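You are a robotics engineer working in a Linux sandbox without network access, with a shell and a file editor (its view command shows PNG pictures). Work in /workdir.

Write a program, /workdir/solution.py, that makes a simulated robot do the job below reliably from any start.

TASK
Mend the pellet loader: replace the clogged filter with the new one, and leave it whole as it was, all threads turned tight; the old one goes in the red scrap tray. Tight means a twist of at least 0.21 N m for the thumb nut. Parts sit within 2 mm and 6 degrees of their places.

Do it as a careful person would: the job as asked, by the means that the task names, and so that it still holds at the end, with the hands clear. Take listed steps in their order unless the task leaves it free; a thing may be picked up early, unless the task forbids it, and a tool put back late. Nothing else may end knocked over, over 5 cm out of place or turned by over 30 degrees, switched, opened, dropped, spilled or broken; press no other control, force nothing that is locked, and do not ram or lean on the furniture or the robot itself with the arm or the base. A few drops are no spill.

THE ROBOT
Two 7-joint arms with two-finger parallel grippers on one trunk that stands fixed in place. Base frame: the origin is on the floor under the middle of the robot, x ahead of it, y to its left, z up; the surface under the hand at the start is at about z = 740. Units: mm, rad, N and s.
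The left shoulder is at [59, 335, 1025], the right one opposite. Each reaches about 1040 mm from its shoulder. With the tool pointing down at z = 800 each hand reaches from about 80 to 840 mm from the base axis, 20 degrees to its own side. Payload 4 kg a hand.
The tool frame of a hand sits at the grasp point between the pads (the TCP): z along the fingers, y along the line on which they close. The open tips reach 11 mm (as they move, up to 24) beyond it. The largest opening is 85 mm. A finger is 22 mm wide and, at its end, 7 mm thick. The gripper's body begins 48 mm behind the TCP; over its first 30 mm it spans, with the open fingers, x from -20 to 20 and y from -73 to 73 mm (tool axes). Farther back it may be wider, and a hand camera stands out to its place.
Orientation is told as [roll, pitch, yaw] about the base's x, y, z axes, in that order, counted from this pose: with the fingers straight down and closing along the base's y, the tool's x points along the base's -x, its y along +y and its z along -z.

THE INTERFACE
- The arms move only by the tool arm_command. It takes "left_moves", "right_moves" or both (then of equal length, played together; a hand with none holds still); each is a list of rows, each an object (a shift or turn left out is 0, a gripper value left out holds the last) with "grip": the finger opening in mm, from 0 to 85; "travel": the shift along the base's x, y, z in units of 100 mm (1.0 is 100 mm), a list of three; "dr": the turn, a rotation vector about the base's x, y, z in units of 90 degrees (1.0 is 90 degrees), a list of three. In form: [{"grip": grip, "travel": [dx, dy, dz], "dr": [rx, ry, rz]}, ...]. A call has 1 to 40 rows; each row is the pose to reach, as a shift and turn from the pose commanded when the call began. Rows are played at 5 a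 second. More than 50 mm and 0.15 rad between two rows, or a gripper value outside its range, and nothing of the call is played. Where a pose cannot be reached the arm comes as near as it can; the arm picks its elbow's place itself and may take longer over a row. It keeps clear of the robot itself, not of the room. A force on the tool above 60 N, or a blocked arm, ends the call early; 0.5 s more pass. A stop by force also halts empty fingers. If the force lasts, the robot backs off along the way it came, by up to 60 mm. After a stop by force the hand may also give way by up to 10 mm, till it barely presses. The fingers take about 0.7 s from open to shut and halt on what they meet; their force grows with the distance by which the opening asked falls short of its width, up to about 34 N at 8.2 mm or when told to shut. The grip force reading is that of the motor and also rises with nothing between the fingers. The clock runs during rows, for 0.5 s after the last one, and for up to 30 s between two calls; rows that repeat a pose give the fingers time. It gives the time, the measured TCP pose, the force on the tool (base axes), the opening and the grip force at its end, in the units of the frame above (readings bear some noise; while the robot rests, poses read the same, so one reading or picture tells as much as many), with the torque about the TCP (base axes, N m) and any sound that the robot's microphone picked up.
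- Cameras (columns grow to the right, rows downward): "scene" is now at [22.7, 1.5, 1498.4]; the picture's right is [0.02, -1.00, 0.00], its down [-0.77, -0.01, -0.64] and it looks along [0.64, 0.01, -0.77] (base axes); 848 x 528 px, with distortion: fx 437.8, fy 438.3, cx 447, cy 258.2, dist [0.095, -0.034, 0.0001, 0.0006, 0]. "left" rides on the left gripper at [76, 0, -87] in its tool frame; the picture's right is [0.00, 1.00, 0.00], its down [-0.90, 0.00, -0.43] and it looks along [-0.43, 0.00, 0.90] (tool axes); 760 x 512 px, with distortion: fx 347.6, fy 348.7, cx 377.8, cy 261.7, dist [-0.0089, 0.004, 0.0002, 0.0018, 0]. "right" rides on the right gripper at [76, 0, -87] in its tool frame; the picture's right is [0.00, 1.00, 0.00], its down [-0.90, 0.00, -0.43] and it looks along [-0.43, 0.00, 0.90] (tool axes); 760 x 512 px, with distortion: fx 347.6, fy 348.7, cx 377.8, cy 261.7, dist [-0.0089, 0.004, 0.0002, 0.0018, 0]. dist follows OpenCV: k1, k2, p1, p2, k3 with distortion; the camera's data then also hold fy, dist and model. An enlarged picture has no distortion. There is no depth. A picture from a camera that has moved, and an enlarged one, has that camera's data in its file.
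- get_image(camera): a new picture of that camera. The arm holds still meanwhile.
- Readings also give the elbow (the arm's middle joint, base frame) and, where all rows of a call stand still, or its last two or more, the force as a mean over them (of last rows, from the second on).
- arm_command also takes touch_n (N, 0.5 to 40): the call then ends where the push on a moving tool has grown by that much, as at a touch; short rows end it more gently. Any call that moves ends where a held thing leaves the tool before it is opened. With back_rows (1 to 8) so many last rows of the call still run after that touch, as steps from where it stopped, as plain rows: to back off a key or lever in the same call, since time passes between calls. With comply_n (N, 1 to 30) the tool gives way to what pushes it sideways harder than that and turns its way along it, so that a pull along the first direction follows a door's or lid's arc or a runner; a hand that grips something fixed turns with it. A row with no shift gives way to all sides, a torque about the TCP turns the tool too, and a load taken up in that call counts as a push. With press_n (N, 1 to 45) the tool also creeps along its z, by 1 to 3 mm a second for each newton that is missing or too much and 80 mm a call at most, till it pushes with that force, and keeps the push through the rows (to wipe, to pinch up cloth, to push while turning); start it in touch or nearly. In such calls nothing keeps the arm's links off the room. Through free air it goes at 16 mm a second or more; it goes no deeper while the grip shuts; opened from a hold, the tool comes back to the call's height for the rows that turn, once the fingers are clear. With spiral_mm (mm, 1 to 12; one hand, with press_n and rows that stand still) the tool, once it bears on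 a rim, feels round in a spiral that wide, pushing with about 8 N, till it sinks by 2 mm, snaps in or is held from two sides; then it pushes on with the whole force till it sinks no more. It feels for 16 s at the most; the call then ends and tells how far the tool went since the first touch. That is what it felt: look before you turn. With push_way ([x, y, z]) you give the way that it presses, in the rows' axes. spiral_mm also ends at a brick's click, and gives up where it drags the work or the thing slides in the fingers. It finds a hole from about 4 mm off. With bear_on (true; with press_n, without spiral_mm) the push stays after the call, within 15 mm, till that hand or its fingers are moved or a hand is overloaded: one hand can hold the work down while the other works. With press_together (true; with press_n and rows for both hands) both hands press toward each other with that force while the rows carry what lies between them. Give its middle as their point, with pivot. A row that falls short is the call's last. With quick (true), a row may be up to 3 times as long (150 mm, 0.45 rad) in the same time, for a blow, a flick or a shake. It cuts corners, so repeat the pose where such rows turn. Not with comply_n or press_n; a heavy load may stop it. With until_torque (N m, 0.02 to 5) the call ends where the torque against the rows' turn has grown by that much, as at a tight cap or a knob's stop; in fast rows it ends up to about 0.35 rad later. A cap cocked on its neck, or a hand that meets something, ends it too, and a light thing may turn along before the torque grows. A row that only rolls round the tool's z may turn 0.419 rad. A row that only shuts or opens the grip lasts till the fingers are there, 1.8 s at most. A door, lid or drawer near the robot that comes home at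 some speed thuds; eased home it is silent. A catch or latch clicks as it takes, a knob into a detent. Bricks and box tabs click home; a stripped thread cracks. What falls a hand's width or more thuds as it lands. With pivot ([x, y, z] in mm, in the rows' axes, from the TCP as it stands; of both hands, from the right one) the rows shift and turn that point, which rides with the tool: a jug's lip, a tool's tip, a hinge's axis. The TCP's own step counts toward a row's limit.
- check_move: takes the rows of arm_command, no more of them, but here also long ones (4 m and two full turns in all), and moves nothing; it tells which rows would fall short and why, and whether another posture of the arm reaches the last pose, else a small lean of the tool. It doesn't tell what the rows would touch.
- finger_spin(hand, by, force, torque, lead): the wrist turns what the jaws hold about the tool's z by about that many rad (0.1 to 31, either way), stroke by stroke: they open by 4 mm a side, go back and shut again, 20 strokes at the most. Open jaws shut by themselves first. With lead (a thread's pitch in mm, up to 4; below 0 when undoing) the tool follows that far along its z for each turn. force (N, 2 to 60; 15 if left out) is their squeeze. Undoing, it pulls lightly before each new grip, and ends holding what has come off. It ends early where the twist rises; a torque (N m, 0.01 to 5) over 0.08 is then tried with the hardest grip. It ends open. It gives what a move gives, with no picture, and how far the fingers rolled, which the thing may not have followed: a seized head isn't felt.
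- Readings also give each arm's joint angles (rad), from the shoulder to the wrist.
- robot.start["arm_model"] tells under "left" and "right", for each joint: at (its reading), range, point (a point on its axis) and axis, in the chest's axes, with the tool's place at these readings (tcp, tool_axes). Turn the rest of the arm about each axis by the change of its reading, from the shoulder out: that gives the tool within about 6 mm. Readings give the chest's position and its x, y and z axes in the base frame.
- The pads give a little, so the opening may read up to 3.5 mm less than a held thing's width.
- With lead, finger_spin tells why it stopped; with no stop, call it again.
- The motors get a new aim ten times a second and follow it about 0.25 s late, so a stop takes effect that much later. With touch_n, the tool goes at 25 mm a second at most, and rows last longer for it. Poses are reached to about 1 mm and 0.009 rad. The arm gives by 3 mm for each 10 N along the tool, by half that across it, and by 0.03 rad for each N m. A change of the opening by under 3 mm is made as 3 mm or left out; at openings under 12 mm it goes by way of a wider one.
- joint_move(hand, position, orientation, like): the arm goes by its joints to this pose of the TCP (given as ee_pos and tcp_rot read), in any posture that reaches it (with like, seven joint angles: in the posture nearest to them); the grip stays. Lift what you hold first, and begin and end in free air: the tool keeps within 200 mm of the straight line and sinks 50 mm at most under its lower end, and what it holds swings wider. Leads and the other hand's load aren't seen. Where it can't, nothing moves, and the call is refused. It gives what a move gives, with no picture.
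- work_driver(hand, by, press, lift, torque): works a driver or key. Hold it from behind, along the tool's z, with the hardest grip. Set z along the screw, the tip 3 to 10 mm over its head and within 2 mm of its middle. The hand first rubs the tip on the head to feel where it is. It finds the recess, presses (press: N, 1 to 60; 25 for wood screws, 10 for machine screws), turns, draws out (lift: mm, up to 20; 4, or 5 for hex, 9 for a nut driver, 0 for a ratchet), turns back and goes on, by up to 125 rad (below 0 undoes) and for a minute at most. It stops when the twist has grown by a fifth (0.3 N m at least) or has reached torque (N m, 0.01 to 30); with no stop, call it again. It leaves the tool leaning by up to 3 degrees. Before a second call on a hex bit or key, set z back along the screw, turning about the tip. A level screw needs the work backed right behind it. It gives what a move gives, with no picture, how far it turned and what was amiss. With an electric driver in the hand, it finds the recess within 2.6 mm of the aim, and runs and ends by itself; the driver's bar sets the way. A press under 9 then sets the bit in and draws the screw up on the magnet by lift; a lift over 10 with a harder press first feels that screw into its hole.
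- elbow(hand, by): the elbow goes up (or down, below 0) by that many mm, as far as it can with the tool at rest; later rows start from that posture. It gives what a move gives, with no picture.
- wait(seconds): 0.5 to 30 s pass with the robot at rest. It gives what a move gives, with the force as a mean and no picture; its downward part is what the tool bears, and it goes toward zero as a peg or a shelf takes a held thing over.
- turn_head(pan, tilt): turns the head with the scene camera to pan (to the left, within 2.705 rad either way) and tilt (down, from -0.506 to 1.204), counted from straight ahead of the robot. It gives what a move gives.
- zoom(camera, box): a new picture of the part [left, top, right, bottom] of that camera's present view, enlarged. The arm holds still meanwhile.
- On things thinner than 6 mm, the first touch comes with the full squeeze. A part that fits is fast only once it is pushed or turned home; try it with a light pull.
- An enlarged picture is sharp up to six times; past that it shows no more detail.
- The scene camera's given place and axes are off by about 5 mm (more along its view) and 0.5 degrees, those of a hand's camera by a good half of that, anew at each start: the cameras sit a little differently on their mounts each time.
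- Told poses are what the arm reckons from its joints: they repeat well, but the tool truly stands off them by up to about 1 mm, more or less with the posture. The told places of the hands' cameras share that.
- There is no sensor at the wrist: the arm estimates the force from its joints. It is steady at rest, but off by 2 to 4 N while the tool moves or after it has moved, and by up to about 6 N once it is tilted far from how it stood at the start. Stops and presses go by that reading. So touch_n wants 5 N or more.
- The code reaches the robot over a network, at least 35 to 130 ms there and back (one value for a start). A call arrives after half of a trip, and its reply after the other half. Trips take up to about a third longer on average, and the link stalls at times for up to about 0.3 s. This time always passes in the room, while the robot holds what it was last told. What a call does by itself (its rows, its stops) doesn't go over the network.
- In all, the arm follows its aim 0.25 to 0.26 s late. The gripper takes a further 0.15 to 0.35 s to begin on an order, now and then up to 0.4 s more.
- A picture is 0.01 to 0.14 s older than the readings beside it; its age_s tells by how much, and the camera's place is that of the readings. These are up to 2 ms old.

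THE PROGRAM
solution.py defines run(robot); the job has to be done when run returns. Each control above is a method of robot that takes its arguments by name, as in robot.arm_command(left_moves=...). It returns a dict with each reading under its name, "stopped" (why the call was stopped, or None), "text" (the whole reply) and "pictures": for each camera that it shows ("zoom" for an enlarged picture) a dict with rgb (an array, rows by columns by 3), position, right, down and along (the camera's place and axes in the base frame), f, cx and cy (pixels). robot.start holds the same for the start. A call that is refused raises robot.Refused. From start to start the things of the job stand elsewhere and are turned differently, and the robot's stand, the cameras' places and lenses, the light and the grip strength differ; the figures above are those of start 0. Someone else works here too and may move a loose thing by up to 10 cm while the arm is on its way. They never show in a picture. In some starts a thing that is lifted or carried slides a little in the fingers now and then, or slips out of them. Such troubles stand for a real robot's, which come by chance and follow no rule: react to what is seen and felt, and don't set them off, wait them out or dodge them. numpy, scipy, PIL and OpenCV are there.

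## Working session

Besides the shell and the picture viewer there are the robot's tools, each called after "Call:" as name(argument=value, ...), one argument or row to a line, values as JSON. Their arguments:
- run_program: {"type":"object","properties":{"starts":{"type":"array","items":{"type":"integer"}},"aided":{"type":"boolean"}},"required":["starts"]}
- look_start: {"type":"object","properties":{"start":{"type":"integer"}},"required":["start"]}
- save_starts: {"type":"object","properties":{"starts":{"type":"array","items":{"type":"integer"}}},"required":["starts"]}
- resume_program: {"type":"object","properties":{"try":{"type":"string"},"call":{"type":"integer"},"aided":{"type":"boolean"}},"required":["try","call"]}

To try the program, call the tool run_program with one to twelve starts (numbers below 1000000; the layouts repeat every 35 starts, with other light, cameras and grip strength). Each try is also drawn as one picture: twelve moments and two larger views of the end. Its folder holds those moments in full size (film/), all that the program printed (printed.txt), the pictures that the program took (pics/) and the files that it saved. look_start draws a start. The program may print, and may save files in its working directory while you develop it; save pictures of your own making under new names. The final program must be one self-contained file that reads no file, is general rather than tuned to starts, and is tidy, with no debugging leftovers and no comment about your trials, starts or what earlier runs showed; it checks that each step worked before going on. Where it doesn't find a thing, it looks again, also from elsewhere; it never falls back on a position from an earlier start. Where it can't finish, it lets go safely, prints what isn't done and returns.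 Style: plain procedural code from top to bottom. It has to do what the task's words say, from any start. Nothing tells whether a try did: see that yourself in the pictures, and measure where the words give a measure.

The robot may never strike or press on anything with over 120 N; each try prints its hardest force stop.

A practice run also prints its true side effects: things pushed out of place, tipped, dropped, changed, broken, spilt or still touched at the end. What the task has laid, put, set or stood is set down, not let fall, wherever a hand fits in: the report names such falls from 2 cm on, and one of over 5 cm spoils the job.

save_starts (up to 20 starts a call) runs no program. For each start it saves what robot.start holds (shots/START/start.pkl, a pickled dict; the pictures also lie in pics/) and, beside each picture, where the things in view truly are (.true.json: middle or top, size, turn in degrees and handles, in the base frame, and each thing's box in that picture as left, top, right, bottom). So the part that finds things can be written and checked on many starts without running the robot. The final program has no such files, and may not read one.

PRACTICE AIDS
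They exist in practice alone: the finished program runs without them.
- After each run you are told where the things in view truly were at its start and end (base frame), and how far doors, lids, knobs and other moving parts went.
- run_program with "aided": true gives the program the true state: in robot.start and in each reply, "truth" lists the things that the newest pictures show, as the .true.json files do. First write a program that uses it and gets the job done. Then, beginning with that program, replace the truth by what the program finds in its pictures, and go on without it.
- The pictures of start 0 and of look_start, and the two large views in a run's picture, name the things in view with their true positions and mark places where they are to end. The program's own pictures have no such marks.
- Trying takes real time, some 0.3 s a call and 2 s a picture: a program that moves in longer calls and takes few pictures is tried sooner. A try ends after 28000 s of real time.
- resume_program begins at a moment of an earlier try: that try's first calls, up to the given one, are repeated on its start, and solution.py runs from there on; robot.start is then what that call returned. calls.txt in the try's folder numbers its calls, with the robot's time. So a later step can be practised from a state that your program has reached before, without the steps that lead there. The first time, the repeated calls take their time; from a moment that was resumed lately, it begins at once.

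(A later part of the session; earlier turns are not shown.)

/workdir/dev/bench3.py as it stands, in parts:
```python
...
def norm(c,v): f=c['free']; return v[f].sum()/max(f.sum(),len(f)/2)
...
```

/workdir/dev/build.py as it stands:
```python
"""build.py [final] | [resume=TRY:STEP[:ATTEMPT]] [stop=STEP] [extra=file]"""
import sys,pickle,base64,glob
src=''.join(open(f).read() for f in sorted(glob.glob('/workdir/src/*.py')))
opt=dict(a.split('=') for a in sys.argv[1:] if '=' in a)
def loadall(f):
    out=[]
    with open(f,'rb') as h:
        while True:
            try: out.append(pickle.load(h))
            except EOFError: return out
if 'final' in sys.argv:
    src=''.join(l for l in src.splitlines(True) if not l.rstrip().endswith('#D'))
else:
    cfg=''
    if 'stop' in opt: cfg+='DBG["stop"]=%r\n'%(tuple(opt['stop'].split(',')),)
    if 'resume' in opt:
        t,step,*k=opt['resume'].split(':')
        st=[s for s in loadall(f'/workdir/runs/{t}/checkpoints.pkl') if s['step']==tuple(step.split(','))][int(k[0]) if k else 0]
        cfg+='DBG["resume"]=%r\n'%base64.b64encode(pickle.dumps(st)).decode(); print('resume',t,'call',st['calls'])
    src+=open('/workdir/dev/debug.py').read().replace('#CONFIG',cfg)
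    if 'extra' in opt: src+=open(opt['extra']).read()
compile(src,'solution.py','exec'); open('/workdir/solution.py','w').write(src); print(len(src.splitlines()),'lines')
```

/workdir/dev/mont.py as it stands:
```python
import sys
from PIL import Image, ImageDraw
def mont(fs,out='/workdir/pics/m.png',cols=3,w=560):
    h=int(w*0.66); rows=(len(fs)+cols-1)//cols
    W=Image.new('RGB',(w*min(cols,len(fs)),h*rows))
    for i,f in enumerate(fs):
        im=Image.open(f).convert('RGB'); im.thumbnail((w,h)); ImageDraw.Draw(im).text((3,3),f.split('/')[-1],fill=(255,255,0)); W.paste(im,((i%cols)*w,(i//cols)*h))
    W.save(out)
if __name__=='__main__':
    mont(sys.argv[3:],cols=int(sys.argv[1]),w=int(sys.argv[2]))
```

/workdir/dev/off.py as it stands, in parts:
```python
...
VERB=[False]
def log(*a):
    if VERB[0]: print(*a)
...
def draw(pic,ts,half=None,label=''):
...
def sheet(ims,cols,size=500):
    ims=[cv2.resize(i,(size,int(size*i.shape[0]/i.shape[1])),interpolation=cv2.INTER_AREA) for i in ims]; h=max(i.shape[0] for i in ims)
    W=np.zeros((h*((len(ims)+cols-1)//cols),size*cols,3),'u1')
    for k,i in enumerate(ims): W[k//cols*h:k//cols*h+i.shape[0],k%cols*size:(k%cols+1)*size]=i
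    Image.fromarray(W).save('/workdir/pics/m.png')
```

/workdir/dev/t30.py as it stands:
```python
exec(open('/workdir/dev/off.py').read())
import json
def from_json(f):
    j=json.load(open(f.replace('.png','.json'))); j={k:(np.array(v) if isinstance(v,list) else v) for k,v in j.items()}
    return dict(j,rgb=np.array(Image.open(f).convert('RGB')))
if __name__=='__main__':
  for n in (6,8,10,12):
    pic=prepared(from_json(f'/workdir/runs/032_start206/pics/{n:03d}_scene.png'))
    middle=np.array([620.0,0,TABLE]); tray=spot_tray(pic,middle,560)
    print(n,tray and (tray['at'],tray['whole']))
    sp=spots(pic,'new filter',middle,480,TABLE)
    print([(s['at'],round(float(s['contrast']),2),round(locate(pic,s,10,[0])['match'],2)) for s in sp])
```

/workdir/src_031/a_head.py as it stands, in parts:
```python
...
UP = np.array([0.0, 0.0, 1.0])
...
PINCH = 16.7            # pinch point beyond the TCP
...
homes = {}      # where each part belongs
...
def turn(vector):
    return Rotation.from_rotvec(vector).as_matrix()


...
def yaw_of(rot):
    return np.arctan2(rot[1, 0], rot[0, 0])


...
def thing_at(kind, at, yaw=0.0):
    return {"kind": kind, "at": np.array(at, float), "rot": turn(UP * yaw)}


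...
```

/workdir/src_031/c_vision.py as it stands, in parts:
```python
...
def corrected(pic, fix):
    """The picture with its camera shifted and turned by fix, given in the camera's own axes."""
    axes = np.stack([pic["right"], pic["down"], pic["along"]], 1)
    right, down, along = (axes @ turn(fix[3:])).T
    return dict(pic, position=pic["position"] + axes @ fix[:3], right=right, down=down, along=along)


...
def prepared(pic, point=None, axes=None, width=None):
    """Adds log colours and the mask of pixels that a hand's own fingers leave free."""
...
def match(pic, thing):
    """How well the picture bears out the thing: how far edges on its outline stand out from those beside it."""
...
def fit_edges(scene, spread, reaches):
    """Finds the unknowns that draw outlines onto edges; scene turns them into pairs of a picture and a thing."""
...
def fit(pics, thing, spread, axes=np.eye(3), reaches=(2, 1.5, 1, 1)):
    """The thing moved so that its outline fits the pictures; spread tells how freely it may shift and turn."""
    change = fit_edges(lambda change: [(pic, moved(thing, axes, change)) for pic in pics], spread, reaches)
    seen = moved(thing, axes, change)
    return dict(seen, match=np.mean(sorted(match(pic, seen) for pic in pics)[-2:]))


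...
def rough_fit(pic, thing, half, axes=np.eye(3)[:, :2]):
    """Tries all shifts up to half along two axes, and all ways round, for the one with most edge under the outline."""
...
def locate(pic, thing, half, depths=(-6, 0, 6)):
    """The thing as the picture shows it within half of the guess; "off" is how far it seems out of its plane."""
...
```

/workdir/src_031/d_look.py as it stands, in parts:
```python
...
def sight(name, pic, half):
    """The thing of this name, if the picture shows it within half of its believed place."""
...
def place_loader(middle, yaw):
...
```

View /workdir/pics/m.png

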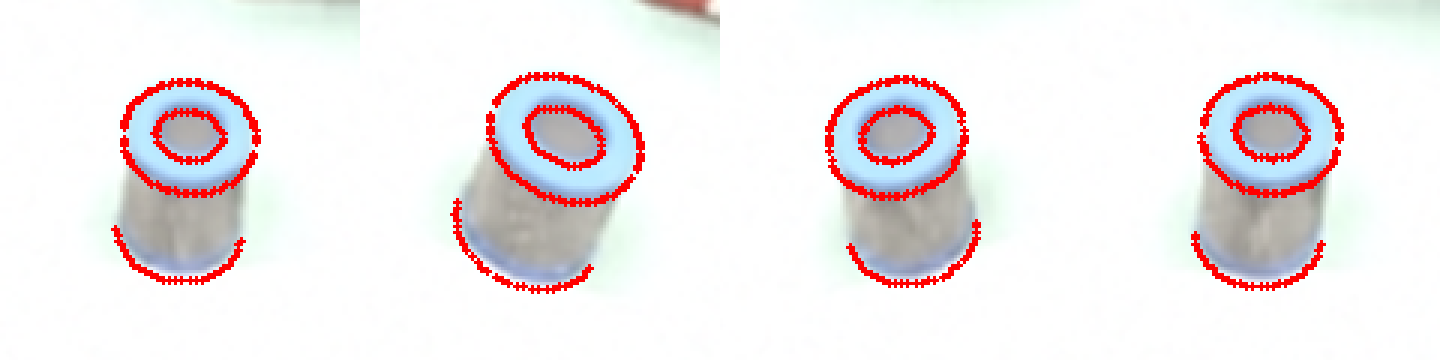

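View /workdir/runs/032_start203/film.png

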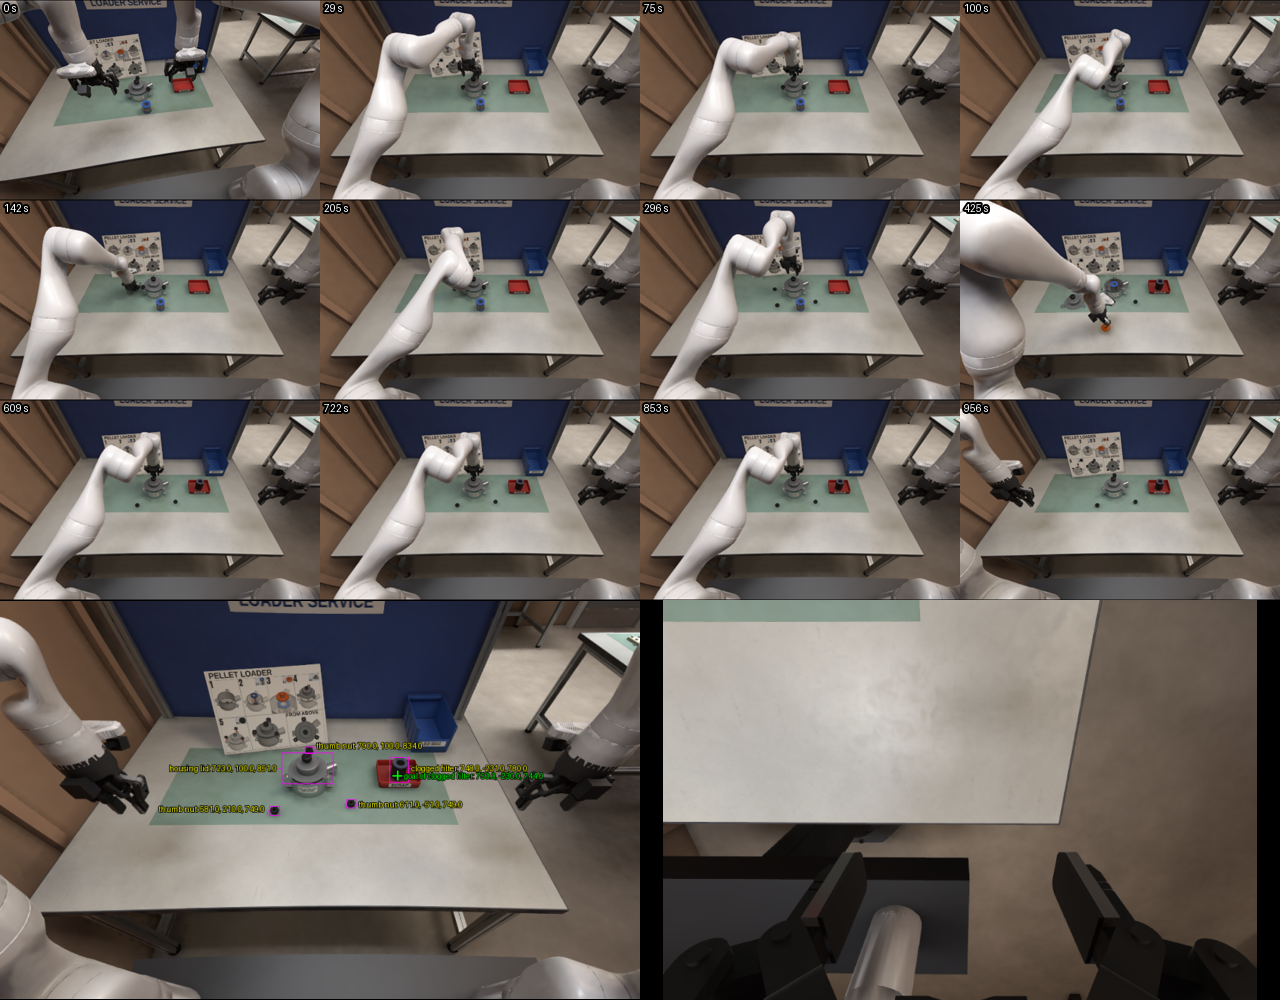

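```bash
cd /workdir && awk 'NR>225 && NR<345' runs/032_start203/calls.txt | awk '{printf "%s:%s:%s ", $1,$2,substr($4,1,3)} END{print ""}'; ls runs/032_start203/pics | grep png | tr '\n' ' '
```

```text
226:425.0:arm 227:425.1:get 228:428.8:arm 229:428.9:get 230:430.8:arm 231:431.9:arm 232:435.6:arm 233:436.9:arm 234:437.9:arm 235:438.7:arm 236:441.0:arm 237:441.1:get 238:443.1:arm 239:443.1:get 240:444.9:arm 241:445.0:get 242:446.8:arm 243:446.9:get 244:464.8:arm 245:464.9:get 246:469.5:arm 247:469.6:get 248:471.5:arm 249:472.6:arm 250:476.2:arm 251:476.3:get 252:479.9:arm 253:480.6:arm 254:482.0:arm 255:483.0:arm 256:483.1:get 257:484.0:arm 258:487.6:arm 259:487.6:get 260:489.5:arm 261:489.6:get 262:491.4:arm 263:491.4:get 264:493.4:arm 265:493.5:get 266:512.6:arm 267:512.6:get 268:516.3:arm 269:516.4:get 270:518.3:arm 271:519.4:arm 272:525.0:arm 273:525.1:get 274:525.9:arm 275:527.1:arm 276:528.1:arm 277:528.9:arm 278:530.2:arm 279:531.2:arm 280:531.3:get 281:534.4:arm 282:534.5:get 283:537.5:arm 284:537.6:get 285:539.5:arm 286:540.5:arm 287:545.1:arm 288:545.2:get 289:546.4:arm 290:547.7:arm 291:549.1:arm 292:549.9:arm 293:551.5:arm 294:552.4:arm 295:552.5:get 296:555.0:arm 297:555.1:get 298:558.5:arm 299:558.6:get 300:560.3:arm 301:561.3:arm 302:564.5:arm 303:564.6:get 304:565.7:arm 305:566.9:arm 306:568.8:arm 307:569.5:arm 308:570.3:arm 309:571.3:arm 310:572.0:arm 311:574.7:arm 312:575.9:arm 313:578.5:arm 314:579.6:arm 315:580.4:arm 316:583.0:arm 317:584.6:arm 318:587.0:arm 319:588.2:arm 320:589.1:arm 321:591.0:arm 322:592.1:arm 323:600.7:arm 324:609.3:arm 325:610.2:arm 326:610.3:get 327:611.7:arm 328:612.5:arm 329:613.5:arm 330:614.6:arm 331:622.0:arm 332:622.1:get 333:623.5:arm 334:624.3:arm 335:625.2:arm 336:626.4:arm 337:633.7:arm 338:633.8:get 339:635.2:arm 340:635.9:arm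 341:636.9:arm 342:638.1:arm 343:645.5:arm 344:645.5:get 
000_left.png 000_right.png 000_scene.png 006_scene.png 008_scene.png 010_left.png 013_left.png 015_left.png 018_left.png 020_left.png 023_left.png 038_left.png 045_left.png 093_left.png 099_left.png 103_left.png 117_left.png 124_left.png 139_left.png 145_left.png 148_left.png 162_left.png 177_left.png 182_left.png 186_left.png 188_left.png 192_left.png 198_left.png 201_left.png 203_left.png 207_left.png 213_left.png 217_right.png 219_right.png 224_right.png 229_right.png 232_right.png 237_left.png 239_left.png 243_left.png 251_left.png 253_left.png 256_left.png 258_left.png 260_left.png 262_left.png 265_left.png 267_left.png 275_left.png 277_left.png 279_left.png 281_left.png 284_left.png 286_left.png 290_left.png 295_left.png 298_left.png 301_left.png 303_left.png 305_left.png 307_left.png 310_left.png 314_left.png 321_left.png 323_left.png 325_left.png 330_left.png 337_left.png 339_left.png 341_left.png 345_left.png 370_left.png 376_left.png 382_left.png 389_left.png 400_left.png 407_left.png 413_left.png 419_left.png 431_left.png 437_left.png 443_left.png 450_left.png 461_left.png 467_left.png 474_left.png 480_left.png 492_left.png 498_left.png 504_left.png 510_left.png 522_left.png 528_left.png 534_left.png 540_left.png 
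```

```bash
cd /workdir && cat runs/032_start203/pics/370_left.json; echo; cat > dev/t32.py <<'E'
__name__='x'
exec(open('/workdir/dev/t30.py').read())
VERB[0]=True
def hand_pic(f,fix,width):
    p=from_json(f); A=np.stack([p['right'],p['down'],p['along']],1)
    C=np.array([[0,1,0],[-0.9,0,-0.43],[-0.43,0,0.9]]).T; C/=np.linalg.norm(C,axis=0)
    axes=A@C.T; point=p['position']-axes@np.array([76,0,-87-PINCH])
    return prepared(corrected(p,fix),point,axes,width),point,axes
def recal(run,ns,middle,yaw=0.0):
    place_loader(middle,yaw); guess=homes['lid']
    pics=[hand_pic(f'/workdir/runs/{run}/pics/{n:03d}_left.png',np.zeros(6),85)[0] for n in ns]
    lids = [locate(pic, guess, 14, (-8, -4, 0, 4, 8)) for pic in pics]
    log("  lids", [(t["at"], yaw_of(t["rot"]), t["match"]) for t in lids])
    rows = [np.column_stack([pic["right"], pic["down"], pic["along"], -np.eye(3)[:, :2]]) for pic in pics]
    rough = np.linalg.lstsq(np.vstack(rows), np.hstack([guess["at"] - t["at"] - t["off"] for t in lids]), rcond=None)[0]
    rough = np.r_[rough[:3], 0, 0, 0, guess["at"][:2] + rough[3:], np.median([yaw_of(lid["rot"]) for lid in lids])]
    def scene(change):
        x = rough + change
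        return [(corrected(pic, x[:6]), thing_at("lid", [x[6], x[7], guess["at"][2]], x[8])) for pic in pics]
    change = fit_edges(scene, (2, 2, 2, 0.006, 0.006, 0.006, 2, 2, 0.02), (2, 1.5, 1, 1, 1))
    found=rough+change; log(rough,found,[match(*p) for p in scene(change)]); place_loader(found[6:8],found[8]); return found[:6]
E
cat > dev/t33.py <<'E'
exec(open('/workdir/dev/t32.py').read())
run='032_start203'
fix=recal(run,(13,15,18,20),np.array([710.,100,0]))
pic,point,axes=hand_pic(f'/workdir/runs/{run}/pics/023_left.png',fix,49.5)
seen=sight('nut 1',pic,30); print(seen['at'],seen['off'],point); homes['nut 1']=thing_at('nut',seen['at']); ims=[draw(pic,[seen],130,'023')]
for n in (38,45,370,376,382,540):
    pic,point,axes=hand_pic(f'/workdir/runs/{run}/pics/{n:03d}_left.png',fix,35)
    heading=np.arctan2(axes[0,1],-axes[1,1]); A=turn(UP*heading); name='nut 1'; expected={38:5.6,45:7}.get(n,0)
    guess = rough_fit(pic, dict(homes[name], at=homes[name]["at"] + expected * UP), 5, A[:, 1:] * [0.4, 1])
    seen = fit([pic], guess, (0.3, 1, 3, 0, 0, 0.2), A); print(n,point,heading,seen['at']-homes[name]['at'],seen['match'])
    free = fit([pic], guess, (3, 1, 3, 0, 0, 0.2), A); print('   free',free['at']-homes[name]['at'],free['match'])
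    ims.append(draw(pic,[seen],130,str(n)))
sheet(ims,4,380)
E
python3 dev/t33.py
```

```text
{"position": [823.4, 101.0, 962.6], "right": [0.0009, -1.0, -0.0004], "down": [-0.9956, -0.001, 0.0935], "along": [-0.0935, 0.0004, -0.9956], "f": 347.6, "cx": 377.8, "cy": 261.7, "fy": 348.7, "dist": [-0.0089, 0.004, 0.0002, 0.0018, 0], "model": "radial", "age_s": 0.03}
  lids [(array([711.31,  99.55, 820.  ]), np.float64(-0.001977125711475366), np.float64(0.4024007771838498)), (array([707.71,  98.27, 820.  ]), np.float64(-0.0025996655348122007), np.float64(0.476096571056228)), (array([711.44,  99.4 , 820.  ]), np.float64(0.004169967434106347), np.float64(0.39634670726576343)), (array([710.36, 102.96, 820.  ]), np.float64(0.002022779604030491), np.float64(0.43411254632703583))]
[ -0.45   2.59  -0.07   0.     0.     0.   708.99 100.71   0.  ] [ -0.93   3.29   0.13   0.     0.    -0.   709.03 100.74   0.  ] [np.float64(0.40772237213946694), np.float64(0.4884847892115581), np.float64(0.4079682890761124), np.float64(0.453814147039852)]
  sight nut 1 [788.59 100.77 825.  ] 1.8804002270512683 0.6519059246962549
[788.59 100.77 825.  ] [0.36 0.02 1.88] [787.92 100.61 882.67]
38 [787.94 101.01 838.6 ] 0.003199989077400442 [0.44 0.29 6.35] 0.6498991968105506
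   free [0.59 0.26 6.74] 0.648004936323165
45 [788.17 101.03 844.52] 0.0034999857084383763 [ 0.62 -0.16  7.08] 0.6698882937382573
   free [ 0.77 -0.18  7.53] 0.666453076322391
370 [787.82 101.03 839.06] 0.000899999757000118 [0.76 0.13 1.95] 0.654774411258123
   free [0.89 0.12 2.36] 0.6511384936242853
376 [788.16 101.07 838.85] 0.0011999994240004975 [0.73 0.05 1.9 ] 0.6413776552226942
   free [0.88 0.03 2.37] 0.6339688649653823
382 [788.31 101.13 839.13] 0.0011999994240004975 [0.72 0.08 1.95] 0.6293291497213644
   free [0.82 0.06 2.29] 0.6218012048464001
540 [788.15 100.44 839.57] 0.0009999996666668668 [ 0.67 -0.02  1.75] 0.6212552364212341
   free [ 0.83 -0.02  2.17] 0.6123153608448957
```

View /workdir/pics/m.png

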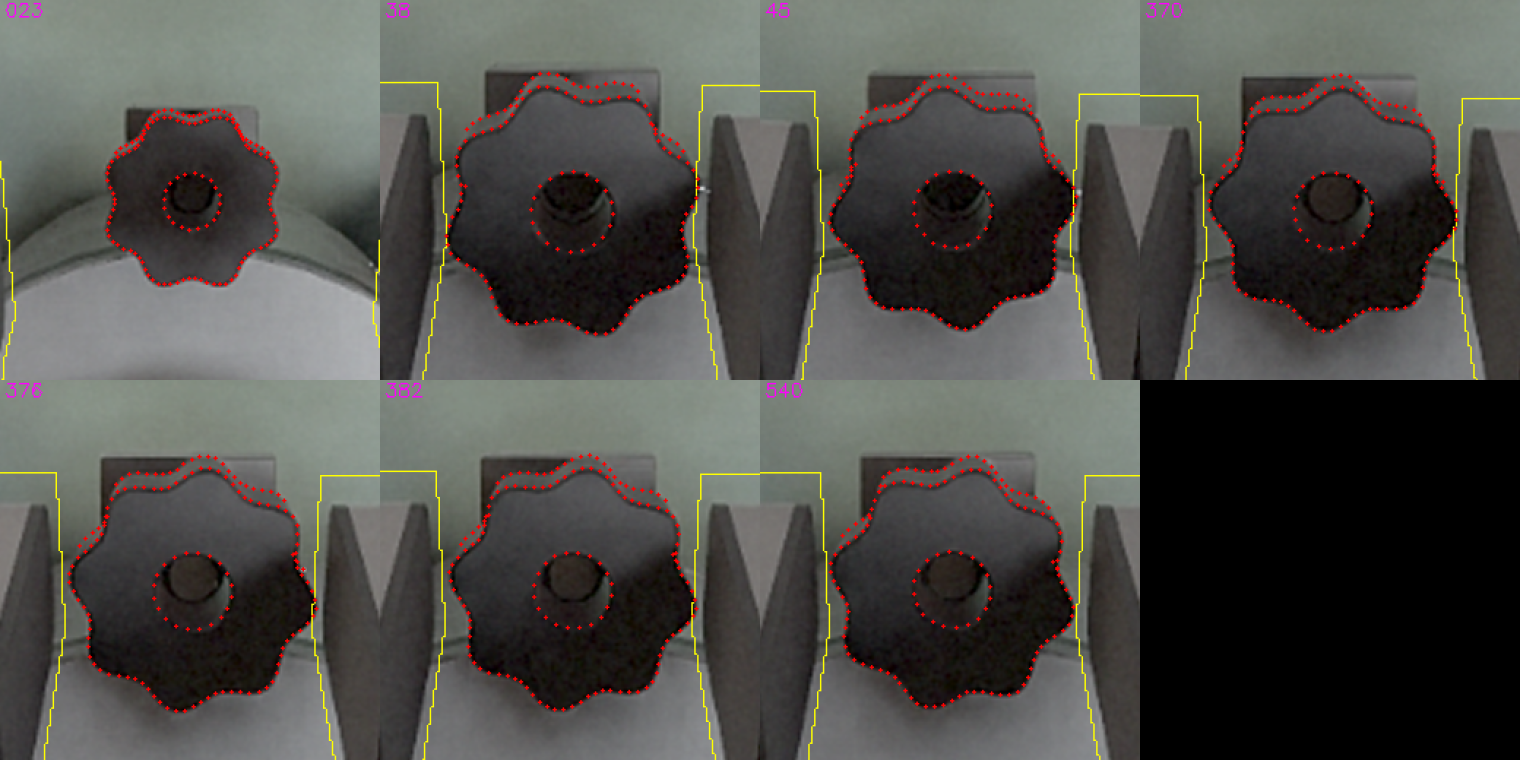

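```bash
cd /workdir && ls runs/032_start208/pics | grep png | tr '\n' ' ' | cut -c1-900; echo; awk 'NR<140' runs/032_start208/calls.txt | awk '{printf "%s:%s:%s ", $1,int($2),substr($4,1,1)} END{print ""}'; python3 dev/mont.py 4 390 $(ls runs/032_start208/pics/*_left.png | sed -n 2,17p)
```

```text
000_left.png 000_right.png 000_scene.png 006_scene.png 008_scene.png 010_left.png 013_left.png 015_left.png 018_left.png 020_left.png 023_left.png 038_left.png 046_left.png 053_left.png 082_left.png 084_left.png 086_left.png 088_left.png 097_left.png 099_left.png 101_left.png 103_left.png 111_left.png 114_left.png 116_left.png 118_left.png 126_left.png 128_left.png 131_left.png 133_left.png 141_left.png 143_left.png 145_left.png 148_left.png 156_left.png 158_left.png 160_left.png 163_left.png 171_left.png 173_left.png 175_left.png 177_left.png 185_left.png 187_left.png 189_left.png 191_left.png 199_left.png 201_left.png 203_left.png 205_left.png 208_left.png 210_left.png 214_left.png 219_left.png 222_left.png 224_left.png 227_left.png 229_left.png 231_left.png 233_left.png 238_left.png 243_left.png 248_left.png 250_left.png 252_left.png 254_left.png 257_left.png 260_left.png 262_left.png

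1:7:j 2:14:j 3:15:t 4:15:g 5:16:t 6:16:g 7:20:a 8:20:g 9:22:a 10:23:g 11:26:a 12:26:g 13:30:a 14:30:g 15:33:a 16:34:g 17:41:a 18:41:g 19:43:a 20:44:a 21:47:a 22:48:a 23:51:a 24:52:a 25:53:a 26:54:a 27:55:a 28:64:a 29:68:a 30:68:g 31:70:a 32:70:a 33:71:a 34:73:a 35:75:a 36:75:g 37:77:a 38:78:a 39:79:a 40:80:a 41:83:a 42:83:g 43:84:a 44:86:a 45:87:a 46:90:a 47:92:a 48:93:a 49:95:a 50:97:a 51:99:a 52:102:a 53:103:a 54:105:a 55:107:a 56:110:a 57:112:a 58:113:a 59:115:a 60:117:a 61:119:a 62:120:a 63:121:a 64:123:a 65:124:g 66:126:a 67:126:g 68:128:a 69:128:g 70:130:a 71:130:g 72:147:a 73:149:a 74:151:a 75:152:a 76:153:a 77:156:a 78:156:g 79:158:a 80:158:g 81:160:a 82:160:g 83:162:a 84:162:g 85:181:a 86:183:a 87:185:a 88:186:a 89:187:a 90:190:a 91:190:g 92:192:a 93:192:g 94:194:a 95:194:g 96:196:a 97:196:g 98:215:a 99:217:a 100:220:a 101:221:a 102:222:a 103:224:a 104:225:g 105:227:a 106:227:g 107:229:a 108:229:g 109:231:a 110:231:g 111:248:a 112:250:a 113:252:a 114:253:a 115:254:a 116:257:a 117:257:g 118:259:a 119:259:g 120:261:a 121:262:g 122:263:a 123:264:g 124:278:a 125:279:a 126:282:a 127:283:a 128:284:a 129:286:a 130:287:g 131:289:a 132:289:g 133:291:a 134:291:g 135:293:a 136:293:g 137:308:a 138:310:a 139:312:a 
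```

View /workdir/pics/m.png

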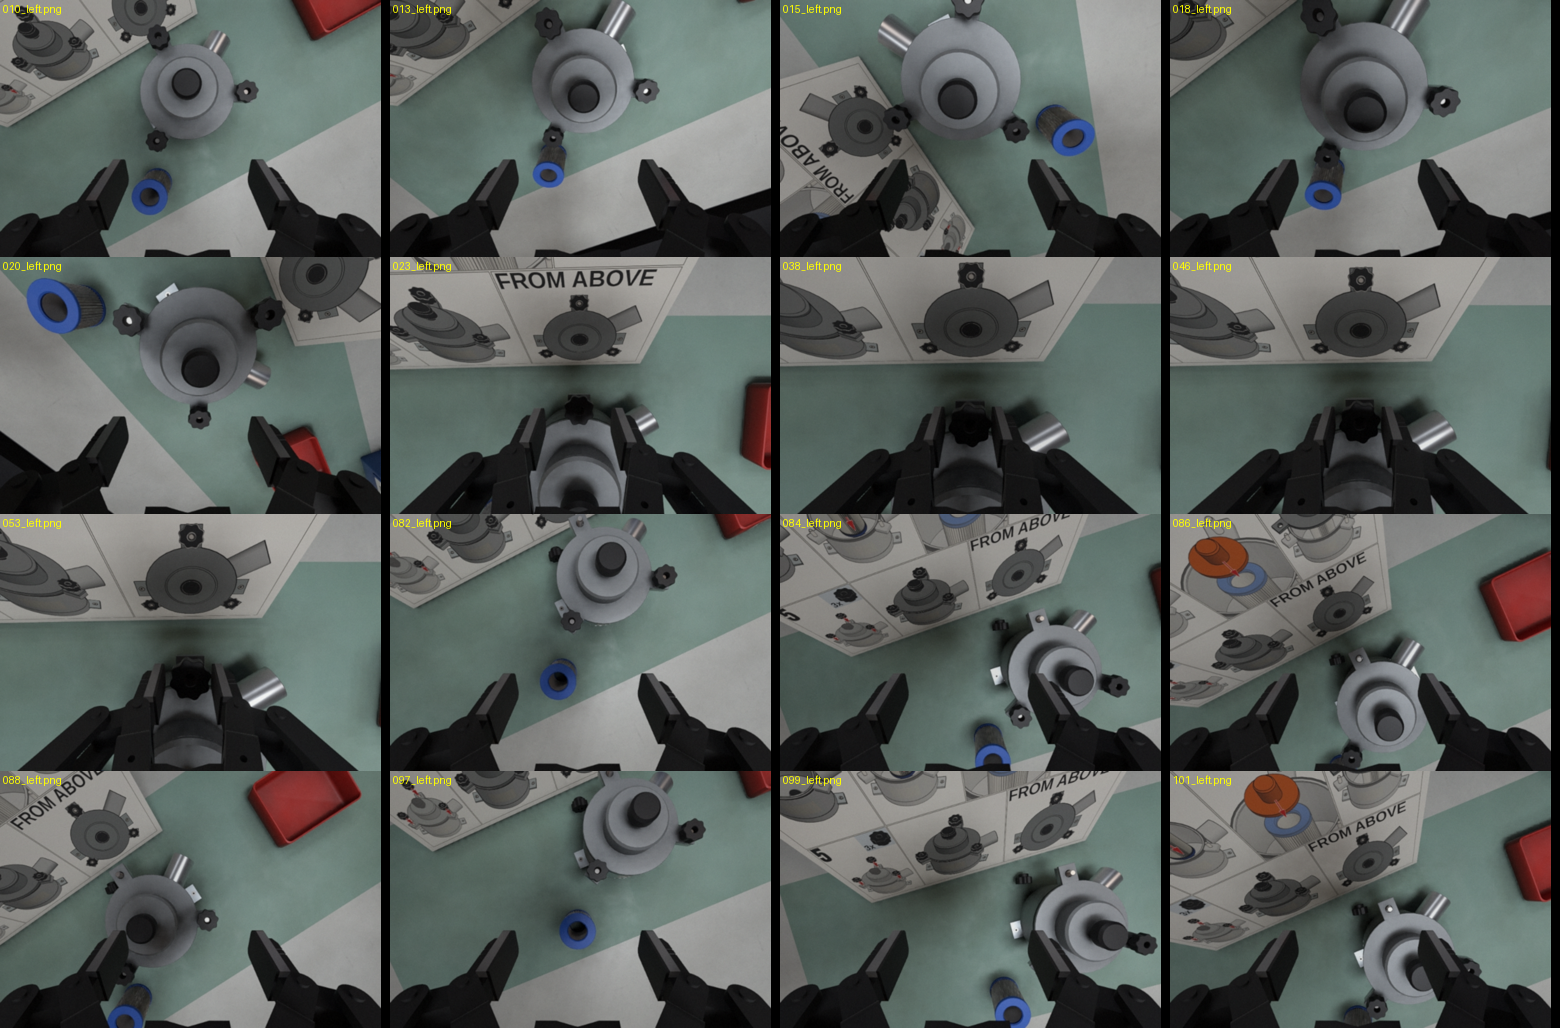

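```bash
cd /workdir && cat dev/debug.py && cp solution.py dev/final_031.py && python3 dev/build.py "stop=remove,nut 2"
```

```text
# ---------------------------------------------------------------- debugging only
import pickle, base64, copy
np.set_printoptions(precision=2, suppress=True, linewidth=220)
DBG = dict(calls=0, shots=[], resume=None, only=None, stop=None)
#CONFIG


class Counter:
    def __init__(self, robot):
        self.robot = robot

    def __getattr__(self, name):
        f = getattr(self.robot, name)
        if name in ("start", "Refused"):
            return f
        def call(**kw):
            r = f(**kw)
            DBG["calls"] += 1
            DBG["last"] = r
            return r
        return call


def fmt(x):
    if isinstance(x, (float, np.floating)):
        return "%.3f" % x
    return str(x)


def log(*a):
    with open("log.txt", "a") as f:
        print("%6.1f #%d" % (world["reply"].get("clock", 0), DBG["calls"]), *[fmt(x) for x in a], file=f)


def remark(hand):
    r = world["reply"]
    if r["left_elbow"][1] > DBG.get("elbow", 520) + 20:
        DBG["elbow"] = r["left_elbow"][1]; log("TEXT elbow", r["left_elbow"], measured("left"))
    extra = [l for l in r["text"].split("\n") if l and not l.startswith(("left", "right", "chest", "head", "clock", "truth", "stops so far"))]
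    if extra:
        log("TEXT", extra, measured(hand), reading(hand, "contact_force"), reading(hand, "grip_width"))


def keep(camera, pic):
    truth = DBG["last"].get("truth")
    shot = dict(n=DBG["calls"], camera=camera, pic={k: v for k, v in pic.items() if k != "rgb"}, truth=truth, things=copy.deepcopy(things), homes=copy.deepcopy(homes), clock=world["reply"].get("clock"))
    shot["sum"] = int(pic["rgb"].astype(np.int64).sum())
    if camera != "scene":
        shot.update(pose=tool_pose(camera), width=reading(camera, "grip_width"), fix=world[camera]["fix"], held=copy.deepcopy(world[camera]["held"]))
    with open("shots.pkl", "ab") as f:
        pickle.dump(shot, f)
    if truth and camera != "scene":
        p = tool_pose(camera)[0]
        near = [t for t in truth if "centre" in t and apart(t["centre"], p) < 25]
        log("  truth", [(t["name"], t["centre"], t["foot_top_z"][0], t["yaw"], t["tilt"]) for t in near], "hand", measured(camera))


def checkpoint(step, args, attempt):
    log("STEP", step.__name__, args, attempt)
    DBG["setbacks"] = DBG.get("setbacks", 0) + (attempt > 0)
    if (DBG["setbacks"] > DBG.get("most", 4) or attempt > DBG.get("tries", 3)) and step.__name__ not in ("empty_hands", "use"):
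        raise Setback("debug abort")
    if all("state" in world[h] for h in SHOULDER):
        state = dict(calls=DBG["calls"], step=(step.__name__, *args), things=things, homes=homes, hands={h: world[h] for h in SHOULDER})
        with open("checkpoints.pkl", "ab") as f:
            pickle.dump(state, f)


def begin(robot, steps):
    world["robot"] = Counter(robot)
    names = [(s[0].__name__, *s[1:]) for s in steps]
    if DBG["stop"]:
        steps = steps[:names.index(DBG["stop"])]
    if DBG["resume"]:
        state = pickle.loads(base64.b64decode(DBG["resume"]))
        things.update(state["things"]); homes.update(state["homes"]); world.update(state["hands"]); world["side"] = things["housing"]["at"][1] + SIDE; DBG["calls"] = state["calls"]
        world["reply"] = world["robot"].wait(seconds=0.5)
        steps = steps[names.index(state["step"]):]
    return steps


def finish():
    look("scene")
    log("END")
1692 lines
```

Call:
save_starts(
  starts=[300,301,302,303,304,305,306,307,308,309,310,311,312,313,314,315,316,317,318,319],
)

```text
shots/300: start.pkl, pics/000_scene.true.json, pics/000_right.true.json, pics/000_left.true.json
shots/301: start.pkl, pics/000_scene.true.json, pics/000_right.true.json, pics/000_left.true.json
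shots/302: start.pkl, pics/000_scene.true.json, pics/000_right.true.json, pics/000_left.true.json
shots/303: start.pkl, pics/000_scene.true.json, pics/000_right.true.json, pics/000_left.true.json
shots/304: start.pkl, pics/000_scene.true.json, pics/000_right.true.json, pics/000_left.true.json
shots/305: start.pkl, pics/000_scene.true.json, pics/000_right.true.json, pics/000_left.true.json
shots/306: start.pkl, pics/000_scene.true.json, pics/000_right.true.json, pics/000_left.true.json
shots/307: start.pkl, pics/000_scene.true.json, pics/000_right.true.json, pics/000_left.true.json
shots/308: start.pkl, pics/000_scene.true.json, pics/000_right.true.json, pics/000_left.true.json
shots/309: start.pkl, pics/000_scene.true.json, pics/000_right.true.json, pics/000_left.true.json
shots/310: start.pkl, pics/000_scene.true.json, pics/000_right.true.json, pics/000_left.true.json
shots/311: start.pkl, pics/000_scene.true.json, pics/000_right.true.json, pics/000_left.true.json
shots/312: start.pkl, pics/000_scene.true.json, pics/000_right.true.json, pics/000_left.true.json
shots/313: start.pkl, pics/000_scene.true.json, pics/000_right.true.json, pics/000_left.true.json
shots/314: start.pkl, pics/000_scene.true.json, pics/000_right.true.json, pics/000_left.true.json
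shots/315: start.pkl, pics/000_scene.true.json, pics/000_right.true.json, pics/000_left.true.json
shots/316: start.pkl, pics/000_scene.true.json, pics/000_right.true.json, pics/000_left.true.json
shots/317: start.pkl, pics/000_scene.true.json, pics/000_right.true.json, pics/000_left.true.json
shots/318: start.pkl, pics/000_scene.true.json, pics/000_right.true.json, pics/000_left.true.json
shots/319: start.pkl, pics/000_scene.true.json, pics/000_right.true.json, pics/000_left.true.json
```

Call:
run_program(
  starts=[208,208,203,207],
  aided=true,
)

```text
start 208: the program ran to its end; ended at 130 s after 70 calls; force stops 0; side effects: none; picture: runs/034_start208/film.png
truly, at the start (base frame, mm): new filter middle [549.0, 128.0, 776.0], turned -52.0 degrees; housing lid middle [673.0, 0.0, 851.0], turned -90.0 degrees; thumb nut middle [740.0, 0.0, 834.0], turned -90.0 degrees; thumb nut middle [620.0, 69.0, 834.0], turned -90.0 degrees; thumb nut middle [620.0, -69.0, 834.0], turned -90.0 degrees; red scrap tray top [700.0, -330.0, 744.0], turned -90.0 degrees
truly, at the end (base frame, mm): new filter middle [549.0, 128.0, 776.0], turned -52.0 degrees; housing lid middle [673.0, 0.0, 851.0], turned -90.0 degrees; thumb nut middle [711.0, 149.0, 749.0], turned -137.0 degrees; thumb nut middle [620.0, 69.0, 834.0], turned -90.0 degrees; thumb nut middle [620.0, -69.0, 834.0], turned -90.0 degrees; red scrap tray top [700.0, -330.0, 744.0], turned -90.0 degrees; scrap tray middle [700.0, -330.0, 757.0], turned -90.0 degrees
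The new filter is in, the loader is closed and tight, and the clogged filter is in the tray.

start 203: the program ran to its end; ended at 156 s after 83 calls; force stops 0; side effects: none; picture: runs/034_start203/film.png
truly, at the start (base frame, mm): new filter middle [565.0, 51.0, 776.0], turned 130.0 degrees; housing lid middle [723.0, 100.0, 851.0], turned -90.0 degrees; thumb nut middle [790.0, 100.0, 834.0], turned -90.0 degrees; thumb nut middle [670.0, 169.0, 834.0], turned -90.0 degrees; thumb nut middle [670.0, 31.0, 834.0], turned -90.0 degrees; red scrap tray top [750.0, -230.0, 744.0], turned -90.0 degrees
truly, at the end (base frame, mm): new filter middle [565.0, 51.0, 776.0], turned 130.0 degrees; housing lid middle [723.0, 100.0, 851.0], turned -90.0 degrees; thumb nut middle [730.0, 250.0, 749.0], turned -66.0 degrees; thumb nut middle [670.0, 169.0, 834.0], turned -90.0 degrees; thumb nut middle [670.0, 31.0, 834.0], turned -90.0 degrees; red scrap tray top [750.0, -230.0, 744.0], turned -90.0 degrees
The new filter is in, the loader is closed and tight, and the clogged filter is in the tray.

start 207: the program ran to its end; ended at 145 s after 80 calls; force stops 0; side effects: none; picture: runs/034_start207/film.png
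truly, at the start (base frame, mm): new filter middle [732.0, 97.0, 776.0], turned -85.0 degrees; housing lid middle [673.0, 0.0, 851.0], turned -90.0 degrees; thumb nut middle [740.0, 0.0, 834.0], turned -90.0 degrees; thumb nut middle [620.0, 69.0, 834.0], turned -90.0 degrees; thumb nut middle [620.0, -69.0, 834.0], turned -90.0 degrees; red scrap tray top [531.0, -134.0, 744.0], turned -174.0 degrees; scrap tray middle [531.0, -134.0, 757.0], turned -174.0 degrees
truly, at the end (base frame, mm): new filter middle [732.0, 97.0, 776.0], turned -85.0 degrees; housing lid middle [673.0, 0.0, 851.0], turned -90.0 degrees; thumb nut middle [660.0, 180.0, 749.0], turned -134.0 degrees; thumb nut middle [620.0, 69.0, 834.0], turned -90.0 degrees; thumb nut middle [620.0, -69.0, 834.0], turned -90.0 degrees; red scrap tray top [531.0, -134.0, 744.0], turned -174.0 degrees; scrap tray middle [531.0, -134.0, 757.0], turned -174.0 degrees
The new filter is in, the loader is closed and tight, and the clogged filter is in the tray.
```

```bash
cd /workdir && for s in 208 203 207; do echo == $s; grep -v "sight\|lids\|new \|loader" runs/034_start$s/log.txt | sed 's/np.float64//g' | cut -c1-200 | sed -n '/remove/,$p' | head -32; done; echo; echo "strokes in 030/031:"; grep -h " stroke " runs/03[01]_*/log.txt | awk '{printf "%.1f ", $5}' | fold -w 200
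```

```text
== 208
  33.7 #16 STEP remove ('nut 1',) 0
  41.6 #18   truth [('thumb nut', [740.0, 0.0, 834.0], 825.0, -90.0, 0)] hand [740.87   1.81 882.93   0.     0.35]
  41.6 #18 seen nut 1 [740.36   1.03 825.  ] 0.392 0.555
  51.0 #23 loose [-0.25 -0.13  0.04]
  69.5 #30   truth [('thumb nut', [740.0, 0.0, 839.0], 830.0, -6.0, 0)] hand [740.79   1.78 838.34   0.     0.35]
  69.5 #30 rise nut 1 5.900 [0.38 0.12 5.89] 0.527
  76.5 #36   truth [('thumb nut', [740.0, 0.0, 840.0], 831.0, 174.0, 0)] hand [740.49   1.48 844.24   0.     0.35]
  76.5 #36 rise nut 1 6.692 [0.21 0.24 6.02] 0.560
  83.8 #42   truth [('thumb nut', [740.0, 0.0, 840.0], 831.0, -5.0, 0)] hand [740.59   2.18 844.34   0.     0.35]
  83.8 #42 rise nut 1 6.824 [0.34 0.   6.63] 0.541
  91.3 #46 stroke 6.968 0.571 [-0.6 -1.7 -7.7] 29.6
 100.9 #51 stroke 7.306 0.766 [-1.2 -0.7 -7.2] 29.2
 111.0 #56 stroke 7.500 3.423 [2.2 0.4 1.5] 29.6
 116.9 #60   truth [('thumb nut', [714.0, 151.0, 784.0], 775.0, -137.0, 1)] hand [712.96 151.64 788.48  -0.51   0.36]
 116.9 #60 hold nut 1 [1.38 1.95 0.  ] [ 0.   0.  -0.3] [(0.47), (0.17)] [713.64 152.36 775.78]
 119.1 #61 set down [711.6  150.86 740.69] 740.624 0.422
 122.2 #65   truth [('thumb nut', [711.0, 149.0, 749.0], 740.0, -137.0, 0)] hand [710.15 150.46 797.37  -0.51   0.36]
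 122.2 #65 STEP empty_hands () 0
 124.8 #67 STEP use ('left',) 0
 124.8 #67 STEP use ('right',) 0
 129.3 #70 END
== 203
  32.8 #16 STEP remove ('nut 1',) 0
  41.6 #18   truth [('thumb nut', [790.0, 100.0, 834.0], 825.0, -90.0, 0)] hand [789.23 100.19 882.41  -0.     0.35]
  41.6 #18 seen nut 1 [788.7  101.21 825.  ] -0.394 0.651
  51.8 #23 loose [-0.41 -0.17 -0.03]
  69.7 #30   truth [('thumb nut', [790.0, 100.0, 839.0], 830.0, -71.0, 0)] hand [789.19 101.05 838.54   0.01   0.35]
  69.7 #30 rise nut 1 5.900 [ 0.43 -0.29  6.75] 0.658
  77.0 #34 stroke 7.084 0.459 [ 7.2 -0.5 -4.9] 29.7
  86.4 #39 stroke 7.422 0.394 [ 5.8 -1.  -6.2] 30.1
  95.1 #44 stroke 7.500 0.500 [ 5.1 -0.5 -5.4] 29.7
 103.6 #49 stroke 7.500 0.648 [ 5.8  0.2 -4.8] 29.0
 112.1 #54 stroke 7.500 0.260 [ 3.7 -1.2 -6.5] 29.7
 120.9 #59 stroke 7.500 0.371 [ 6.2 -1.1 -6.8] 30.1
 129.7 #64 stroke 7.500 0.459 [ 4.3 -0.8 -7.2] 29.7
 138.9 #69 stroke 7.500 4.517 [ 2.2  0.4 -2.3] 28.7
 143.5 #73   truth [('thumb nut', [730.0, 250.0, 785.0], 775.0, -66.0, 0)] hand [728.5  250.87 789.38  -0.36   0.36]
 143.5 #73 hold nut 1 [-0.51  0.21  0.11] [-0.    0.    0.14] [(0.68), (0.65)] [728.89 250.9  776.11]
 145.6 #74 set down [730.2  250.37 740.53] 740.442 0.571
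 148.7 #78   truth [('thumb nut', [730.0, 250.0, 749.0], 740.0, -66.0, 0)] hand [728.91 250.16 798.48  -0.36   0.36]
 148.7 #78 STEP empty_hands () 0
 151.2 #80 STEP use ('left',) 0
 151.2 #80 STEP use ('right',) 0
 155.4 #83 END
== 207
  33.5 #16 STEP remove ('nut 1',) 0
  41.7 #18   truth [('thumb nut', [740.0, 0.0, 834.0], 825.0, -90.0, 0)] hand [741.06   2.12 883.19   0.01   0.35]
  41.7 #18 seen nut 1 [740.14   1.18 825.  ] 0.360 0.544
  51.7 #23 loose [-0.27  0.32 -0.16]
  69.5 #30   truth [('thumb nut', [740.0, 0.0, 839.0], 830.0, -77.0, 0)] hand [739.58   1.05 838.8   -0.     0.35]
  69.5 #30 rise nut 1 5.900 [0.69 0.35 5.88] 0.574
  76.3 #36   truth [('thumb nut', [740.0, 0.0, 840.0], 831.0, 91.0, 0)] hand [740.11   1.52 844.41  -0.     0.35]
  76.3 #36 rise nut 1 6.679 [0.32 0.17 6.19] 0.568
  82.5 #42   truth [('thumb nut', [740.0, 0.0, 840.0], 831.0, 164.0, 0)] hand [740.51   1.46 844.91  -0.     0.35]
  82.5 #42 rise nut 1 6.592 [0.46 0.23 6.51] 0.604
  90.0 #46 stroke 6.853 0.226 [  0.3   0.7 -10.9] 30.0
  99.1 #51 stroke 7.191 0.326 [ -0.5   0.5 -12.1] 29.5
 108.3 #56 stroke 7.500 0.461 [ -0.7   0.1 -11. ] 29.3
 117.6 #61 stroke 7.500 0.632 [  1.3  -2.3 -11.8] 29.5
 127.1 #66 stroke 7.500 5.512 [ 2.4 -0.1 -1. ] 30.0
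 132.6 #70   truth [('thumb nut', [661.0, 180.0, 785.0], 776.0, -134.0, 1)] hand [660.46 181.61 789.4   -0.74   0.35]
 132.6 #70 hold nut 1 [1.25 0.81 0.12] [ 0.   -0.01 -0.02] [(0.7), (0.73)] [662.08 181.74 776.16]
 134.8 #71 set down [661.43 181.07 740.35] 740.317 0.201
 137.8 #75   truth [('thumb nut', [660.0, 180.0, 749.0], 740.0, -134.0, 0)] hand [658.81 181.05 797.48  -0.74   0.34]
 137.8 #75 STEP empty_hands () 0
 140.3 #77 STEP use ('left',) 0
 140.3 #77 STEP use ('right',) 0
 144.6 #80 END

strokes in 030/031:
0.4 0.3 0.6 5.9 4.5 1.1 5.7 -0.1 0.4 -0.1 0.1 6.2 4.4 0.8 4.2 0.8 0.4 0.4 0.5 0.6 6.2 1.1 4.6 5.8 0.1 0.4 0.4 4.3 5.5 0.8 5.1 0.6 0.4 0.4 4.3 4.0 4.4 0.8 0.7 0.6 3.6 5.4 5.0 0.9 5.2 5.7 4.3 0.2 3.6 4.
6 5.2 0.6 0.6 0.9 4.1 1.4 4.1 5.4 0.6 0.4 0.2 0.6 4.6 4.4 0.9 4.1 0.7 0.6 0.8 0.4 5.0 5.1 5.0 0.4 0.8 6.9 4.0 5.7 0.4 0.3 7.0 5.4 5.1 0.4 0.1 0.4 4.8 4.6 10.6 0.3 0.1 0.5 6.6 0.8 4.0 0.9 5.2 -0.2 0.1 
4.6 5.2 5.8 0.7 0.4 0.6 0.6 0.8 4.8 5.2 4.3 0.5 0.5 0.6 5.3 4.7 4.8 0.5 0.5 4.8 5.2 6.5 4.8 0.7 1.0 0.9 4.8 5.3 4.7 4.4 0.1 0.3 5.4 4.3 3.8 1.2 5.0 5.6 5.6 0.3 0.5 0.4 4.0 4.9 5.7 0.7 0.4 0.7 6.1 0.9 
6.0 4.1 5.5 
```

Call:
save_starts(
  starts=[320,321,322,323,324,325,326,327,328,329,330,331,332,333,334,335,336,337,338,339],
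)

```text
shots/320: start.pkl, pics/000_scene.true.json, pics/000_right.true.json, pics/000_left.true.json
shots/321: start.pkl, pics/000_scene.true.json, pics/000_right.true.json, pics/000_left.true.json
shots/322: start.pkl, pics/000_scene.true.json, pics/000_right.true.json, pics/000_left.true.json
shots/323: start.pkl, pics/000_scene.true.json, pics/000_right.true.json, pics/000_left.true.json
shots/324: start.pkl, pics/000_scene.true.json, pics/000_right.true.json, pics/000_left.true.json
shots/325: start.pkl, pics/000_scene.true.json, pics/000_right.true.json, pics/000_left.true.json
shots/326: start.pkl, pics/000_scene.true.json, pics/000_right.true.json, pics/000_left.true.json
shots/327: start.pkl, pics/000_scene.true.json, pics/000_right.true.json, pics/000_left.true.json
shots/328: start.pkl, pics/000_scene.true.json, pics/000_right.true.json, pics/000_left.true.json
shots/329: start.pkl, pics/000_scene.true.json, pics/000_right.true.json, pics/000_left.true.json
shots/330: start.pkl, pics/000_scene.true.json, pics/000_right.true.json, pics/000_left.true.json
shots/331: start.pkl, pics/000_scene.true.json, pics/000_right.true.json, pics/000_left.true.json
shots/332: start.pkl, pics/000_scene.true.json, pics/000_right.true.json, pics/000_left.true.json
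shots/333: start.pkl, pics/000_scene.true.json, pics/000_right.true.json, pics/000_left.true.json
shots/334: start.pkl, pics/000_scene.true.json, pics/000_right.true.json, pics/000_left.true.json
shots/335: start.pkl, pics/000_scene.true.json, pics/000_right.true.json, pics/000_left.true.json
shots/336: start.pkl, pics/000_scene.true.json, pics/000_right.true.json, pics/000_left.true.json
shots/337: start.pkl, pics/000_scene.true.json, pics/000_right.true.json, pics/000_left.true.json
shots/338: start.pkl, pics/000_scene.true.json, pics/000_right.true.json, pics/000_left.true.json
shots/339: start.pkl, pics/000_scene.true.json, pics/000_right.true.json, pics/000_left.true.json
```

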